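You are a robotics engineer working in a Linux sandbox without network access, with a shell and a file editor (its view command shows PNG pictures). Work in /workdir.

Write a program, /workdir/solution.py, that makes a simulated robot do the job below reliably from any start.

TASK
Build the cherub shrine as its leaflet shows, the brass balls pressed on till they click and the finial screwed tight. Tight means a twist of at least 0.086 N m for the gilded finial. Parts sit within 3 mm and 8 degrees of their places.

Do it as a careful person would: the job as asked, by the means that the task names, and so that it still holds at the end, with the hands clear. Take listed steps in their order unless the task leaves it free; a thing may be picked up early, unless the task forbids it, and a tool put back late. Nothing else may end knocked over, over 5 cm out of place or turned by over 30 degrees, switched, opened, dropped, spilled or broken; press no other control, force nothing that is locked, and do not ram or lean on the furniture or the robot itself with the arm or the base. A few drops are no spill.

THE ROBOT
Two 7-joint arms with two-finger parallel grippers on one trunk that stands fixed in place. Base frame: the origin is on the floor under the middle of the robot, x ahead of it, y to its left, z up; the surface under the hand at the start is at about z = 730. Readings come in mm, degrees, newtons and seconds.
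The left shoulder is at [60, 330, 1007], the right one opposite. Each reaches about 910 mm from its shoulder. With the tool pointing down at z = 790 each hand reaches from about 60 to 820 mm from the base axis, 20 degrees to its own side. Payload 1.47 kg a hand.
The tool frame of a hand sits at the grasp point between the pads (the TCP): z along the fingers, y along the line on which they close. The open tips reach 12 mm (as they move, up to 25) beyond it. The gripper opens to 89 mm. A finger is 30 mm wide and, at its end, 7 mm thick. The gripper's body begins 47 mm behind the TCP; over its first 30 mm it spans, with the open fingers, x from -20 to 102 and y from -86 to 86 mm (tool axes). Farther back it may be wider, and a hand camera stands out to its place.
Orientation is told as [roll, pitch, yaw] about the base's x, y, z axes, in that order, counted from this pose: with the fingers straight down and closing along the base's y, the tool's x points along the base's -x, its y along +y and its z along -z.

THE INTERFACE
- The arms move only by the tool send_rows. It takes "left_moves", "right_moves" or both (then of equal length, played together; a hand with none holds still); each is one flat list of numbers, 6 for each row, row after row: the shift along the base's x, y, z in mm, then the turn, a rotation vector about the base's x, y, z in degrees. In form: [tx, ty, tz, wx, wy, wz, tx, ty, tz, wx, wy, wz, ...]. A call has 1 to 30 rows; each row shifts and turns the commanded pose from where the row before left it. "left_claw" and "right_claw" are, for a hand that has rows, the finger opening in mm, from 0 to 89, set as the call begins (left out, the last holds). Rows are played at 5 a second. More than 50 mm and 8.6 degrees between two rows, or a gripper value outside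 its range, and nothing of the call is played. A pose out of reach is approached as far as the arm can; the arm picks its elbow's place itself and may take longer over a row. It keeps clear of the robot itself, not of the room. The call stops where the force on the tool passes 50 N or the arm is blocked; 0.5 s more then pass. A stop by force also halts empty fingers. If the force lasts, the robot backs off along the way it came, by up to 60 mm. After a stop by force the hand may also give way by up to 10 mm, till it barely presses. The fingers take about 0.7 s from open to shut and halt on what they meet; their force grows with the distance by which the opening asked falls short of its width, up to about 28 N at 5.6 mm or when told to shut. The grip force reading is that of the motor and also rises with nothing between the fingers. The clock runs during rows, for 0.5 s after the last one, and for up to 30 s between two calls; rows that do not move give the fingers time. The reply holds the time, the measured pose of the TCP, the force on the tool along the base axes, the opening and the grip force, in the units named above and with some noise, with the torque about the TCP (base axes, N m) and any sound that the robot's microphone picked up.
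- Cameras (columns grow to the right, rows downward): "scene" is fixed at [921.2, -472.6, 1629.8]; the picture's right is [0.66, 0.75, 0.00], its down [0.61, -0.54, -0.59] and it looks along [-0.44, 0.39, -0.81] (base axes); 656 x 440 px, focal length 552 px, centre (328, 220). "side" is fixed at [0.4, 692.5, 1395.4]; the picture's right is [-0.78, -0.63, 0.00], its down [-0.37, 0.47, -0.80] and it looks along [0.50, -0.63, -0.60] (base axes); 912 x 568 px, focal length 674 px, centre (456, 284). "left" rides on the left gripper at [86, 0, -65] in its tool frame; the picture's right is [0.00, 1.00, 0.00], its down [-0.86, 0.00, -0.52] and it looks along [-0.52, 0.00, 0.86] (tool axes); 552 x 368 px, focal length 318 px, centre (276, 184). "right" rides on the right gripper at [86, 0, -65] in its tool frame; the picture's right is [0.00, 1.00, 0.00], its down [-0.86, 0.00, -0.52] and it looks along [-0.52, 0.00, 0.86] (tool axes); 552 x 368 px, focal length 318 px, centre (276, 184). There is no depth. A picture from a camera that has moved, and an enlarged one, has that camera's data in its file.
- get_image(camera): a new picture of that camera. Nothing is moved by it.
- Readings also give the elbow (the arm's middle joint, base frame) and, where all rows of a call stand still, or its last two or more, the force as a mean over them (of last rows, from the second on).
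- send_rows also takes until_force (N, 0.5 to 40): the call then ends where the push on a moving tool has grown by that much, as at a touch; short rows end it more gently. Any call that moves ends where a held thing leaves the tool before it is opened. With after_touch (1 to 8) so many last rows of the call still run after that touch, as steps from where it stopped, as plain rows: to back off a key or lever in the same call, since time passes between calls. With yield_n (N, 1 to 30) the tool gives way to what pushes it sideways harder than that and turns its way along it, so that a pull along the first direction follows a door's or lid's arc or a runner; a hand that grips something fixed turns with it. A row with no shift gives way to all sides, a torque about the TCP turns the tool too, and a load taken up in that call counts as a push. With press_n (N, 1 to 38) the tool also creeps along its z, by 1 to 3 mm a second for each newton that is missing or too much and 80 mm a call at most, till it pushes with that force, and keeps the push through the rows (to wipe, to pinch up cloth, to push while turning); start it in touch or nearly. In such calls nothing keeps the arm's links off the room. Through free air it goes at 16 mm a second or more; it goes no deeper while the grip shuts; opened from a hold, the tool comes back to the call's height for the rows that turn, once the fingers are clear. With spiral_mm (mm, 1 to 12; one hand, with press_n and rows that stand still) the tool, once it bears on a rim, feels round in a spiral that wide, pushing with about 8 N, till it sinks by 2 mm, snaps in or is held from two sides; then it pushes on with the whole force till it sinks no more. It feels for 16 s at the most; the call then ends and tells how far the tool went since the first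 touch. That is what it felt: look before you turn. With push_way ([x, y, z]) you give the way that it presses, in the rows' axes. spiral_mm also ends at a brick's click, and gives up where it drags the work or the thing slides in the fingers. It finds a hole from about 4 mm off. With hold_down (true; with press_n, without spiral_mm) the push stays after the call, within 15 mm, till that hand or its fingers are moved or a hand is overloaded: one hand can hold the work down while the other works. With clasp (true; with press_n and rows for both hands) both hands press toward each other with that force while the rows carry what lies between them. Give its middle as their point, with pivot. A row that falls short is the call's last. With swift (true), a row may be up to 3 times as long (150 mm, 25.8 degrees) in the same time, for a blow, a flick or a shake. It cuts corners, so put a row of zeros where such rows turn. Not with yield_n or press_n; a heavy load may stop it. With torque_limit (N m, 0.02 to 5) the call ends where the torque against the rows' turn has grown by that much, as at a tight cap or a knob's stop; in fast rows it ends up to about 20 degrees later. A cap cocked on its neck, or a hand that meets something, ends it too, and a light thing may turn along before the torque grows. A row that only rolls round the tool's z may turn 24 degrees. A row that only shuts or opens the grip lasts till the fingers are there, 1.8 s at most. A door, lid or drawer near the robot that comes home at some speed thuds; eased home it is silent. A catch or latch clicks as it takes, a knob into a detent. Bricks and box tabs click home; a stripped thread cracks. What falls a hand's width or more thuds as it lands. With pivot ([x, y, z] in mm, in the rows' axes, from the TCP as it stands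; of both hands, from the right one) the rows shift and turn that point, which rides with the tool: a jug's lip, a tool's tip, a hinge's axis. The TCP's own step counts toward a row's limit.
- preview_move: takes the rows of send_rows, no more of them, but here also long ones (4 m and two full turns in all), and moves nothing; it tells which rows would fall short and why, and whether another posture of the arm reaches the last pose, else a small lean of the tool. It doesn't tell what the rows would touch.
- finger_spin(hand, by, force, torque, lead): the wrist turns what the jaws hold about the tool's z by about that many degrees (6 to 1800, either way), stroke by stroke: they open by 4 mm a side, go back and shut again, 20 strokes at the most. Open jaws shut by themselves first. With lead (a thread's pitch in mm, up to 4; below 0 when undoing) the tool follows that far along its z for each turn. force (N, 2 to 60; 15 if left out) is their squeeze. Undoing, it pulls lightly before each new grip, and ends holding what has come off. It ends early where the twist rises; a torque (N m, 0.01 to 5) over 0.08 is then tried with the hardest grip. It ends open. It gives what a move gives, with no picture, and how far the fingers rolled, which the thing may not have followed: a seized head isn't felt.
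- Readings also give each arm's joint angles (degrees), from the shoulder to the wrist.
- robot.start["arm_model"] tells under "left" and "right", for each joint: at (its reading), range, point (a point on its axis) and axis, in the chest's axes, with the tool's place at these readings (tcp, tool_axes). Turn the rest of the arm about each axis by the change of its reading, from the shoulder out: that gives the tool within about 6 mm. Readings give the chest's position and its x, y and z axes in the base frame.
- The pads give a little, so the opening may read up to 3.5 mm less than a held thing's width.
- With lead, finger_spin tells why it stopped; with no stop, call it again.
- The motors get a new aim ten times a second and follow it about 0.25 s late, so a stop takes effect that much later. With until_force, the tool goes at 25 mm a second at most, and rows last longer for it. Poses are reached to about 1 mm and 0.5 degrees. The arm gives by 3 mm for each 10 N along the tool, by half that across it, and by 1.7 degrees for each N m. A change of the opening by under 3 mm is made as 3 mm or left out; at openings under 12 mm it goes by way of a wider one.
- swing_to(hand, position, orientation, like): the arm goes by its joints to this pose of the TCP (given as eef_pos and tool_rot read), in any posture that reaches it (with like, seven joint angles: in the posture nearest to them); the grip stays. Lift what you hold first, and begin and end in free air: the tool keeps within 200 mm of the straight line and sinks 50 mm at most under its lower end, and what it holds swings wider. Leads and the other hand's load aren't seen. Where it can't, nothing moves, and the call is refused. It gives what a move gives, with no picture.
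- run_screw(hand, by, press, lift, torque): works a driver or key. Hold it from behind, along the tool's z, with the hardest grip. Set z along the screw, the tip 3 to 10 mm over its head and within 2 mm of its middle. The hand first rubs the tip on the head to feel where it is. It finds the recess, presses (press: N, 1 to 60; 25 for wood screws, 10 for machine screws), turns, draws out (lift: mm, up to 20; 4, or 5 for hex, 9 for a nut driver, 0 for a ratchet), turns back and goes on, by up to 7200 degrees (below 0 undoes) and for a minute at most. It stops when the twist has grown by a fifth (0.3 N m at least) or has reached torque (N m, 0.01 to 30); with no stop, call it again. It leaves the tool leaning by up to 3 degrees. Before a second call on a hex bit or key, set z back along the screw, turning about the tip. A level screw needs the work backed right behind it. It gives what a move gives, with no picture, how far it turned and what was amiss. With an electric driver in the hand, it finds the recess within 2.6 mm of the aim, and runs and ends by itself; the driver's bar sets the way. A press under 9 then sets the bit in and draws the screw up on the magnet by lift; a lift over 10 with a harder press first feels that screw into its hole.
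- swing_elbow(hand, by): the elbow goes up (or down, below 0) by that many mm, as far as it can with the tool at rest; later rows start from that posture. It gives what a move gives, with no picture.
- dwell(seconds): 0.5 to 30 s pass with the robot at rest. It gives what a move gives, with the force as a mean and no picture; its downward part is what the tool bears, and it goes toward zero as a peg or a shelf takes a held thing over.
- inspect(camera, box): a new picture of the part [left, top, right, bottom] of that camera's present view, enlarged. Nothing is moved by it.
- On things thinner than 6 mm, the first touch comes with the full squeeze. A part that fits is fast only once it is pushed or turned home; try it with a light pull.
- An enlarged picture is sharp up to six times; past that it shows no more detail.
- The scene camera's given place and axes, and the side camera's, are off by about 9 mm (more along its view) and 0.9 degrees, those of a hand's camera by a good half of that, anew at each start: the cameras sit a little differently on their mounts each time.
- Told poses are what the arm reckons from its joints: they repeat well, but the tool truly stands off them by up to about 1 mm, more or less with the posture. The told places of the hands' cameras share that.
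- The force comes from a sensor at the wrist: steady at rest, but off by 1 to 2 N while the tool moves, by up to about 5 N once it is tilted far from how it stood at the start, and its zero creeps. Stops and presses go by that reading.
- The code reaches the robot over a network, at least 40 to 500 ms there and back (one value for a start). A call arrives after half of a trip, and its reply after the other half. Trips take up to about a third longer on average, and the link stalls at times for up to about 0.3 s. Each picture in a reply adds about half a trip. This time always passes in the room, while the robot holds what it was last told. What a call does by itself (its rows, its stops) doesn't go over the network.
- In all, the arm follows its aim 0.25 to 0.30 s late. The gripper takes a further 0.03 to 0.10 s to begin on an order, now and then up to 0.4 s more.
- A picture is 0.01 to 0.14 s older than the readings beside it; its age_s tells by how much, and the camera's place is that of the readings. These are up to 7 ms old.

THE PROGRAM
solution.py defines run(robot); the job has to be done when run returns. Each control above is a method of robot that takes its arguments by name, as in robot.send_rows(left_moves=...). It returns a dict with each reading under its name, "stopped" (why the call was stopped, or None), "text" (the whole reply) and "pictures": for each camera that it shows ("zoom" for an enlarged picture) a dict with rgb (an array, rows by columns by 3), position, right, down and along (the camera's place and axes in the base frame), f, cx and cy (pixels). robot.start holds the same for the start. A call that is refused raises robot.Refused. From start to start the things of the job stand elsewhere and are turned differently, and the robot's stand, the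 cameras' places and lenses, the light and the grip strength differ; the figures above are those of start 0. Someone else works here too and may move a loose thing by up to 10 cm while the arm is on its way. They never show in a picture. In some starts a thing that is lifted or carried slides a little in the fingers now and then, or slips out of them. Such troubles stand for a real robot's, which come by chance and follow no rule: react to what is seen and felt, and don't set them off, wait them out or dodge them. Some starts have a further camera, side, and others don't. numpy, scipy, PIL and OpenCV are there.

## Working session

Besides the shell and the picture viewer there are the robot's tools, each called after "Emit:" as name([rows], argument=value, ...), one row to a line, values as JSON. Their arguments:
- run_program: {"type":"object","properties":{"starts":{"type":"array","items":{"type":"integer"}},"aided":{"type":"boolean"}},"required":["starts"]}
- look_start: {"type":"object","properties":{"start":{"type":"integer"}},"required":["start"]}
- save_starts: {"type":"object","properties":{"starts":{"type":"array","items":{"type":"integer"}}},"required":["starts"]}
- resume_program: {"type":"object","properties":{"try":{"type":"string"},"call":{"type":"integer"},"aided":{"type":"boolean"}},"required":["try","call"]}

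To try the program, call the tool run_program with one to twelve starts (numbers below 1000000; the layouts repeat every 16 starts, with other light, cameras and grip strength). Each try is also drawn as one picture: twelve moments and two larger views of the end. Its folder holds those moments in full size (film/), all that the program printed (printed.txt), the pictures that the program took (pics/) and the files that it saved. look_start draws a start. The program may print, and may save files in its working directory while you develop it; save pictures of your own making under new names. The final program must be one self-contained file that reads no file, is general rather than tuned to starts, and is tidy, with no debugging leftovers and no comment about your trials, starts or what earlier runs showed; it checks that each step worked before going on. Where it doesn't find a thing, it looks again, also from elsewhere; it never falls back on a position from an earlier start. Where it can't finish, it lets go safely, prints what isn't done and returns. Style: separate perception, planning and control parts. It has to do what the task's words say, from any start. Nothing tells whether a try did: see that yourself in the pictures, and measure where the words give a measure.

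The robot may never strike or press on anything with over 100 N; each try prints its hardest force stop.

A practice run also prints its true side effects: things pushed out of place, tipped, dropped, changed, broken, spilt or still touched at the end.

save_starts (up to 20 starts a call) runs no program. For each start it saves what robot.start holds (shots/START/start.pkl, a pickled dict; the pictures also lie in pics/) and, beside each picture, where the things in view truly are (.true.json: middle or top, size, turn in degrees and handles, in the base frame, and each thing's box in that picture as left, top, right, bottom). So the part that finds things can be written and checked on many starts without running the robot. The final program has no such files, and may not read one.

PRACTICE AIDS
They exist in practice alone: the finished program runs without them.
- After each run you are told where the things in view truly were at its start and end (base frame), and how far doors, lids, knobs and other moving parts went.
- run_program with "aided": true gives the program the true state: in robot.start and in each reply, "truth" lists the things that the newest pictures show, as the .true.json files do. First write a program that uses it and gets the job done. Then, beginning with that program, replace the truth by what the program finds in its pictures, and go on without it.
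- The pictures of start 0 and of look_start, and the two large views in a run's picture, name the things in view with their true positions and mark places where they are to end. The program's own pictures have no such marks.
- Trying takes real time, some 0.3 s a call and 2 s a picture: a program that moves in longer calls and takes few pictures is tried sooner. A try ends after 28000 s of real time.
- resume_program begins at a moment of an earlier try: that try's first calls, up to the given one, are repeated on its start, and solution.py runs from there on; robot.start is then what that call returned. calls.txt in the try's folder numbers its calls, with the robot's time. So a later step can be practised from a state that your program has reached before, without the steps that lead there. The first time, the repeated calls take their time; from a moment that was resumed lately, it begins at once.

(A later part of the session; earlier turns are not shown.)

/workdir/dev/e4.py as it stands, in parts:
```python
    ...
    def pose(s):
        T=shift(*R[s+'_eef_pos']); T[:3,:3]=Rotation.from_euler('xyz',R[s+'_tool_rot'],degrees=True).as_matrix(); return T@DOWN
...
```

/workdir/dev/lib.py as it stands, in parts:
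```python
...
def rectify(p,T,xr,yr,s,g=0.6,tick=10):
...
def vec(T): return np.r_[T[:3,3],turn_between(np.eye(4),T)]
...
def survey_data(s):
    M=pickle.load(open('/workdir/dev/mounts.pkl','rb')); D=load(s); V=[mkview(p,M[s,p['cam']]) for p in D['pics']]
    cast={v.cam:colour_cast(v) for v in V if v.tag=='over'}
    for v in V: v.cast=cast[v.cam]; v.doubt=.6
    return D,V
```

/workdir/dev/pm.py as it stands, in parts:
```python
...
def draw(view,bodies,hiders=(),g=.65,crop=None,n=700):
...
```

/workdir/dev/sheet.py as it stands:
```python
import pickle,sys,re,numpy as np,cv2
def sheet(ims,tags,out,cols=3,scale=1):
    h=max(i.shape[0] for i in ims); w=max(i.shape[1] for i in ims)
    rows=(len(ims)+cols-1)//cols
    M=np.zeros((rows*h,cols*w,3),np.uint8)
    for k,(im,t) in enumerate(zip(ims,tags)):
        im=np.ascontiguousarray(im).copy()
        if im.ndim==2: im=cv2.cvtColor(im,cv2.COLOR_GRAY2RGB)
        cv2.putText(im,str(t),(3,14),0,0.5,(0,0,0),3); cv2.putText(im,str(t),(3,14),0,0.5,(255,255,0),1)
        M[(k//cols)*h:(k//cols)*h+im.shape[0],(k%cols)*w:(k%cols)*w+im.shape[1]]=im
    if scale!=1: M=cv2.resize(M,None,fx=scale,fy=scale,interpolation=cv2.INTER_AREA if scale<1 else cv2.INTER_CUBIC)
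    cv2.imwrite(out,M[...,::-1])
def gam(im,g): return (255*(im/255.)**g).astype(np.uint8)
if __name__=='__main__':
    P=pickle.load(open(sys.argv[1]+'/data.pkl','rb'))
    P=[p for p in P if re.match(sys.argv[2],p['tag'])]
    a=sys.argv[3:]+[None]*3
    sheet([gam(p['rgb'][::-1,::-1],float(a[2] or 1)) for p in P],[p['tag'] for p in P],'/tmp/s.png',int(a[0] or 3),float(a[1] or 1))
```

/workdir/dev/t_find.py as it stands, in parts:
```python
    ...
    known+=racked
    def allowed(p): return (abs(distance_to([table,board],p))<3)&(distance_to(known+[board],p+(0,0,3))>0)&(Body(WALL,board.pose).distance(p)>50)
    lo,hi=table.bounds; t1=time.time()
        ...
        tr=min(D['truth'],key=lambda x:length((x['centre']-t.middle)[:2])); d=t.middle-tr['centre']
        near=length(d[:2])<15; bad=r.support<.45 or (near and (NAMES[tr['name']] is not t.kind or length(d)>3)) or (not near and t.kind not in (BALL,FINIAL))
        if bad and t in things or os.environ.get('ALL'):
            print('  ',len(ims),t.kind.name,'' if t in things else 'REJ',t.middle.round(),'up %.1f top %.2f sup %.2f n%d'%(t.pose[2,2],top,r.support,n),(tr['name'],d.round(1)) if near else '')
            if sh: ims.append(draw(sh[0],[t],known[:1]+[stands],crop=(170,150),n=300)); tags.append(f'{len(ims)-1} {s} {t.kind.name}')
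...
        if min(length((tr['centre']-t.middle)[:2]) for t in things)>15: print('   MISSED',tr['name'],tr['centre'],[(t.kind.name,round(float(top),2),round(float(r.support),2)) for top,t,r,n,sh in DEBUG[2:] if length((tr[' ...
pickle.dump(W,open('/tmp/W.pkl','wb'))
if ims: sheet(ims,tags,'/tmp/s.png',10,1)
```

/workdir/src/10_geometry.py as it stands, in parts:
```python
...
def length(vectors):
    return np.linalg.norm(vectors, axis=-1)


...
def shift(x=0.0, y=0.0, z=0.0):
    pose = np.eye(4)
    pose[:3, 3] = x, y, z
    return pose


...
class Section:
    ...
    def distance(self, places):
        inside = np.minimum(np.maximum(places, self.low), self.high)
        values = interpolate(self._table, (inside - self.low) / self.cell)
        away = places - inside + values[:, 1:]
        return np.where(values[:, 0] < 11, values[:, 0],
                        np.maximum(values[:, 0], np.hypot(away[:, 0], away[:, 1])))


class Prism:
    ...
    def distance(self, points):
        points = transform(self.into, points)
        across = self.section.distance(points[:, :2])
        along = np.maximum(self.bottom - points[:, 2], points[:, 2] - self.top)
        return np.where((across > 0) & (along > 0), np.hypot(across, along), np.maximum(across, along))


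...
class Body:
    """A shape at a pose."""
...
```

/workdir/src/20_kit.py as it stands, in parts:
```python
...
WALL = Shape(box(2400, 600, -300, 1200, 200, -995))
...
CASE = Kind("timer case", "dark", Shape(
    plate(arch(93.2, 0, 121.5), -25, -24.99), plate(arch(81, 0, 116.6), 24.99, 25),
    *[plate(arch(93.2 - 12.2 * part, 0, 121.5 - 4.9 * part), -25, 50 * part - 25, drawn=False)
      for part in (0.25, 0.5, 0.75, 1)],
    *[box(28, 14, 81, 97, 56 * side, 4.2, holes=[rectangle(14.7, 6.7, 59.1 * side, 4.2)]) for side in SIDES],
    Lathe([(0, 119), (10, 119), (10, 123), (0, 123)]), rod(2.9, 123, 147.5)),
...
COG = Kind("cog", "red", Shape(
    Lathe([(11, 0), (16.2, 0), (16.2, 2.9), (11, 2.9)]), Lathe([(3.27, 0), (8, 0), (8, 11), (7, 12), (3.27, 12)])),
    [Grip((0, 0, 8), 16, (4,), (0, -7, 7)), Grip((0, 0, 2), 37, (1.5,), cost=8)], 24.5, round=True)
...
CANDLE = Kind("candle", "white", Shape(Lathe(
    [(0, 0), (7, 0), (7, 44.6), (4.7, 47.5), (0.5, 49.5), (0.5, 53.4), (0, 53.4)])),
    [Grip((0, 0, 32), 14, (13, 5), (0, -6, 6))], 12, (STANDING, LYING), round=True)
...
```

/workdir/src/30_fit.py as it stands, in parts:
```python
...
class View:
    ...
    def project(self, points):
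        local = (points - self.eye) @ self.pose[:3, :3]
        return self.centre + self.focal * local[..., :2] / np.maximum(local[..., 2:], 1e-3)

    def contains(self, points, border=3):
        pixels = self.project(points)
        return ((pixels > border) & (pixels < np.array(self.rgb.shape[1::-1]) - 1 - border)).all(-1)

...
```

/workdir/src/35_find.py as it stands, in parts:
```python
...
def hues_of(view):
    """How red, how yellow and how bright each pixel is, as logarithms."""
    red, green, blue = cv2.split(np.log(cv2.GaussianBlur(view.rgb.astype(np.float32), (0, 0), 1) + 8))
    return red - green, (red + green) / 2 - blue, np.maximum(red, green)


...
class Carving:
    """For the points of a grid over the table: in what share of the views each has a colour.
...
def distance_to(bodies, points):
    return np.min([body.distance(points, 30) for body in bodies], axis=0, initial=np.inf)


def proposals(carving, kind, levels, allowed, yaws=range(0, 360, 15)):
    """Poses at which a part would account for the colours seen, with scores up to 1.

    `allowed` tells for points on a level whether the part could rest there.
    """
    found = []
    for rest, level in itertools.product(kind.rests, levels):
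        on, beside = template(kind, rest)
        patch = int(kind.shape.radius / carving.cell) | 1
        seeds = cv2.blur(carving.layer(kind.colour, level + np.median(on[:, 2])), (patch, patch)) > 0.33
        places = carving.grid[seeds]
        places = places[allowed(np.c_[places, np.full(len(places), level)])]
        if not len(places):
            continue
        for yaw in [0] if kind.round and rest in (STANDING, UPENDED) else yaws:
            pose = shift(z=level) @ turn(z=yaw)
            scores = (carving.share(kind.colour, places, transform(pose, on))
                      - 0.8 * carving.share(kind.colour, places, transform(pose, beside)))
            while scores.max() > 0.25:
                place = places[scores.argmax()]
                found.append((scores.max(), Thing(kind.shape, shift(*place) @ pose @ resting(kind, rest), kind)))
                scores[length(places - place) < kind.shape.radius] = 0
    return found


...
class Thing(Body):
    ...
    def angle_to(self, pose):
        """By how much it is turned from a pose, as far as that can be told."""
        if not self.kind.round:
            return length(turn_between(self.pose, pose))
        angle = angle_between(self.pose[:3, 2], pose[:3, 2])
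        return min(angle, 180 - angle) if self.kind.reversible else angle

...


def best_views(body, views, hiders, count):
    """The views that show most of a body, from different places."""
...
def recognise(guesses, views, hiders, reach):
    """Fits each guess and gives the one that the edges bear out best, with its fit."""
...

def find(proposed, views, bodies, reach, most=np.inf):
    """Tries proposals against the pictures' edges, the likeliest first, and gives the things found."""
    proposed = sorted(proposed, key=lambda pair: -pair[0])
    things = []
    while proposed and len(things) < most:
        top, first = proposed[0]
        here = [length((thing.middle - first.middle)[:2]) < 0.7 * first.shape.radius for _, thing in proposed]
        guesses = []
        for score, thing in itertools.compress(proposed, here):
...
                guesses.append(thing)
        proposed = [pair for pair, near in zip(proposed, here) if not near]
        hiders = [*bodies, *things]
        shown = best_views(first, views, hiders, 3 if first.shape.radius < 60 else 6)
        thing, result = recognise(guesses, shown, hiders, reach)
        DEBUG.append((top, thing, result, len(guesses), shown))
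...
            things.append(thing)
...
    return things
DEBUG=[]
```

View /tmp/s.png

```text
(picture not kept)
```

```bash
cd /workdir; python3 - <<'E'
p='src/35_find.py'; s=open(p).read()
a=s.index('def find(')
s=s[:a]+'''def find(proposed, views, bodies, reach, most=np.inf):
    """Tries proposals against the pictures' edges, the likeliest first, and gives the things found."""
    proposed = sorted(proposed, key=lambda pair: -pair[0])
    things = []
    while proposed and len(things) < most:
        top, first = proposed[0]
        here = [length((thing.middle - first.middle)[:2]) < 0.7 * first.shape.radius for _, thing in proposed]
        guesses = []
        for score, thing in itertools.compress(proposed, here):
            if score > 0.7 * top and not any(map(thing.is_like, guesses)):
                guesses.append(thing)
        proposed = [pair for pair, near in zip(proposed, here) if not near]
        hiders = [*bodies, *things]
        shown = best_views(first, views, hiders, 3 if first.shape.radius < 60 else 6)
        thing, result = recognise(guesses, shown, hiders, reach)
        DEBUG.append((top, thing, result, len(guesses), shown))
        if result.support > 0.25 and result.extent > 6 * thing.shape.radius:
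            things.append(thing)
            room = thing.distance(np.reshape([other.middle for _, other in proposed], (-1, 3)))
            proposed = list(itertools.compress(proposed, room > 7))
    return things
DEBUG=[]
'''
s=s.replace('''        return min(angle, 180 - angle) if self.kind.reversible else angle
''','''        return min(angle, 180 - angle) if self.kind.reversible else angle

    def is_like(self, other):
        return self.kind is other.kind and self.angle_to(other.pose) < 50 and length(self.middle - other.middle) < 9
''')
open(p,'w').write(s)
p='dev/t_find.py'; s=open(p).read()
s=s.replace("(distance_to(known,p+(0,0,3))>0)","(distance_to(known+[board],p+(0,0,3))>0)&(Body(WALL,board.pose).distance(p)>50)")
s=s.replace("bad=(t not in things) or r.support<.5 or","bad=r.support<.45 or").replace("if bad or os.environ","if bad and t in things or os.environ")
s=s.replace("pickle.dump(W","""    for tr in D['truth']:
        if min(length((tr['centre']-t.middle)[:2]) for t in things)>15: print('   MISSED',tr['name'],tr['centre'],[(t.kind.name,round(float(top),2),round(float(r.support),2)) for top,t,r,n,sh in DEBUG[2:] if length((tr['centre']-t.middle)[:2])<40])
pickle.dump(W""")
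open(p,'w').write(s)
E
cd dev; S="16 19 20 21" python3 t_find.py
```

```text
== 16 1.4 6.5 5.8 {'ball': 1, 'candle': -1}
   0 timer case  [636. 277. 816.] up 1.0 top 0.44 sup 0.29 n22 ('gilded timer case', array([ 0.5, -1.3,  0.2]))
   1 finial  [336.  57. 755.] up -0.1 top 0.61 sup 0.39 n22 
   2 leg  [288. 326. 740.] up -0.0 top 0.55 sup 0.39 n16 ('turned leg', array([ 1. , -0.5,  0.4]))
   3 cog  [618. 161. 748.] up 1.0 top 0.38 sup 0.27 n1 ('halo cog', array([-0.5,  0.1,  0. ]))
   MISSED little candle [345.0, -230.0, 766.0] []
== 19 1.0 12.3 8.0 {'leg': 1, 'cup': -1, 'candle': 4}
   4 cherub panel  [ 667. -249.  808.] up 1.0 top 0.00 sup 0.42 n1 ('cherub panel', array([0.1, 1.5, 1.5]))
   5 medallion  [ 590. -239.  764.] up 1.0 top 0.00 sup 0.35 n1 ('oval medallion', array([0.4, 0.5, 0.1]))
   6 timer case  [815. 343. 756.] up 0.1 top 0.47 sup 0.45 n39 ('gilded timer case', array([-0.2, -9.2,  1.1]))
   7 finial  [414.  98. 754.] up 0.0 top 0.67 sup 0.44 n9 
   8 leg  [346. 111. 741.] up 0.1 top 0.55 sup 0.43 n16 ('turned leg', array([-0.2,  0.8,  0.6]))
   9 leg  [ 481. -219.  757.] up 1.0 top 0.53 sup 0.50 n27 ('candle cup', array([-0.4,  1.3,  4.1]))
   10 candle  [ 633. -240.  749.] up -0.0 top 0.40 sup 0.30 n4 
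   11 candle  [ 819. -244.  737.] up -0.0 top 0.39 sup 0.39 n5 
   12 cog  [374. 285. 736.] up 1.0 top 0.35 sup 0.29 n2 ('halo cog', array([ -2.2,   4. , -11.9]))
   13 candle  [ 857. -250.  737.] up 0.1 top 0.34 sup 0.37 n3 
   14 candle  [ 812. -263.  737.] up -0.0 top 0.32 sup 0.29 n1 
   15 candle  [ 900. -261.  737.] up 0.0 top 0.29 sup 0.39 n3 
   16 candle  [ 940. -274.  737.] up -0.0 top 0.28 sup 0.39 n3 
   MISSED little candle [416.0, -200.0, 766.0] []
   MISSED little candle [647.0, -354.0, 737.0] [('candle', 0.62, 0.09), ('candle', 0.55, 0.38), ('candle', 0.3, 0.08)]
== 20 0.9 6.3 4.9 {'candle': -2}
   17 cog  [789.  88. 748.] up 1.0 top 0.34 sup 0.25 n1 ('halo cog', array([-0.5, -1.6, -0.4]))
   MISSED little candle [630.0, -206.0, 766.0] []
   MISSED little candle [510.0, -195.0, 766.0] []
== 21 0.8 5.8 5.3 {'candle': -1, 'cog': -1}
   MISSED little candle [558.0, -82.0, 766.0] []
   MISSED halo cog [377.0, 177.0, 748.0] [('cog', 0.29, 0.24)]
```

View /tmp/s.png

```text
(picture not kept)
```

```bash
cd /workdir/dev; cat > /tmp/x.py <<'E'
from lib import *
import collections
sz=collections.defaultdict(set); ims=[];tags=[]
for s in range(16,32):
    D,V=survey_data(s)
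    for t in D['truth']:
        sz[t['name']].add(tuple(t.get('size',())))
    sv=[v for v in V if v.tag[:2]=='sv']
    if s%2==0:
      for t in [t for t in D['truth'] if t['name']=='little candle' and t['centre'][2]>760][:1]:
        b=Body(CANDLE.shape,shift(*t['centre'][:2],742))
        for v in best_views(b,sv,[],3)[:3]:
            c=v.project(b.middle); M=np.c_[np.eye(2),60-c]
            ims.append(cv2.warpAffine(v.rgb,M,(120,120))); tags.append(s)
            r,y,br=hues_of(v); y=y-v.cast[1]
            ims.append(cv2.warpAffine(np.clip(128-y*1000,0,255).astype(np.uint8),M,(120,120))); tags.append('')
for k,v in sz.items(): print(k,sorted(v)[:6])
sheet(ims,tags,'/tmp/s.png',12,1)
E
python3 - < /tmp/x.py
```

```text
black plinth [(190.0, 140.0, 70.0)]
turned leg [(21.0, 21.0, 30.0)]
black deck [(164.0, 84.0, 30.0)]
gilded timer case [(140.0, 50.0, 148.0)]
cherub panel [(94.0, 16.0, 131.0)]
resin wing [(65.0, 6.0, 68.0)]
candle cup [(22.0, 22.0, 23.0)]
little candle [(14.0, 14.0, 49.0)]
halo cog [(37.0, 37.0, 12.0)]
oval medallion [(56.0, 8.0, 44.0)]
```

View /tmp/s.png

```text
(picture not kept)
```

```bash
cd /workdir; python3 - <<'E'
p='src/35_find.py'; s=open(p).read()
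s=s.replace("patch = int(kind.shape.radius / carving.cell) | 1","patch = int(np.ptp(on[:, :2], axis=0).min() * 0.7 / carving.cell) | 1")
open(p,'w').write(s)
E
cd dev; cat > /tmp/x.py <<'E'
from lib import *
from pm import draw
ims=[];tags=[]
for s in (16,20,22):
    D,V=survey_data(s); sv=[v for v in V if v.tag[:2]=='sv']
    t=[t for t in D['truth'] if t['name']=='halo cog'][0]
    b=Body(COG.shape,shift(*t['centre'][:2],742)); v=min([v for v in sv if v.contains(b.middle,30)],key=lambda v:length(v.eye-b.middle))
    r=fit(b,[v],[2,2,0,0,0,0],2)
    ims.append(rectify(dict(T=v.pose,f=v.focal,cx=v.centre[0]+.5,cy=v.centre[1]+.5,rgb=v.rgb),r.pose@shift(z=3),(-24,24),(-24,24),9,tick=2)); tags.append(s)
for s in (16,19,21):
    D,V=survey_data(s); sv=[v for v in V if v.tag[:2]=='sv']
    t=[t for t in D['truth'] if 'case' in t['name']][0]; print(t)
    c=Carving(sv,[],np.array(t['centre'][:2])-120,np.array(t['centre'][:2])+120,4)
    P=proposals(c,CASE,[730 if t['centre'][2]<800 else 742],lambda p:length(p[:,:2]-t['centre'][:2])<5,range(0,360,10))
    sh=best_views(P[0][1],sv,[],6); th,r=recognise([x for _,x in P],sh,[],5); print(vec(th.pose),th.middle,r.support,r.extent)
    for v in sh[:3]: ims.append(draw(v,[th],crop=(432,432),n=1200)); tags.append(s)
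sheet(ims,tags,'/tmp/s.png',4,1)
E
python3 - < /tmp/x.py
```

```text
{'name': 'gilded timer case', 'centre': [636.0, 278.0, 816.0], 'size': [140.0, 50.0, 148.0], 'yaw': -100.0, 'tilt': 0, 'foot_top_z': [742.0, 890.0]}
[636.92 277.57 742.21   0.    -0.   -99.94] [636.92 277.57 815.96] 0.6670160453065381 2644.5363862524064
{'name': 'gilded timer case', 'centre': [815.0, 352.0, 755.0], 'size': [140.0, 50.0, 148.0], 'yaw': 79.0, 'tilt': 90, 'foot_top_z': [730.0, 780.0]}
[745.72 370.29 754.6   74.21  60.16  60.95] [817.93 355.33 755.19] 0.5383046662269583 3342.0192346174435
{'name': 'gilded timer case', 'centre': [591.0, 540.0, 755.0], 'size': [140.0, 50.0, 148.0], 'yaw': -174.0, 'tilt': 90, 'foot_top_z': [730.0, 780.0]}
[ 598.03  466.83  755.4     6.55 -124.1  -124.15] [590.21 540.16 755.43] 0.5850771173772092 2136.744204743941
```

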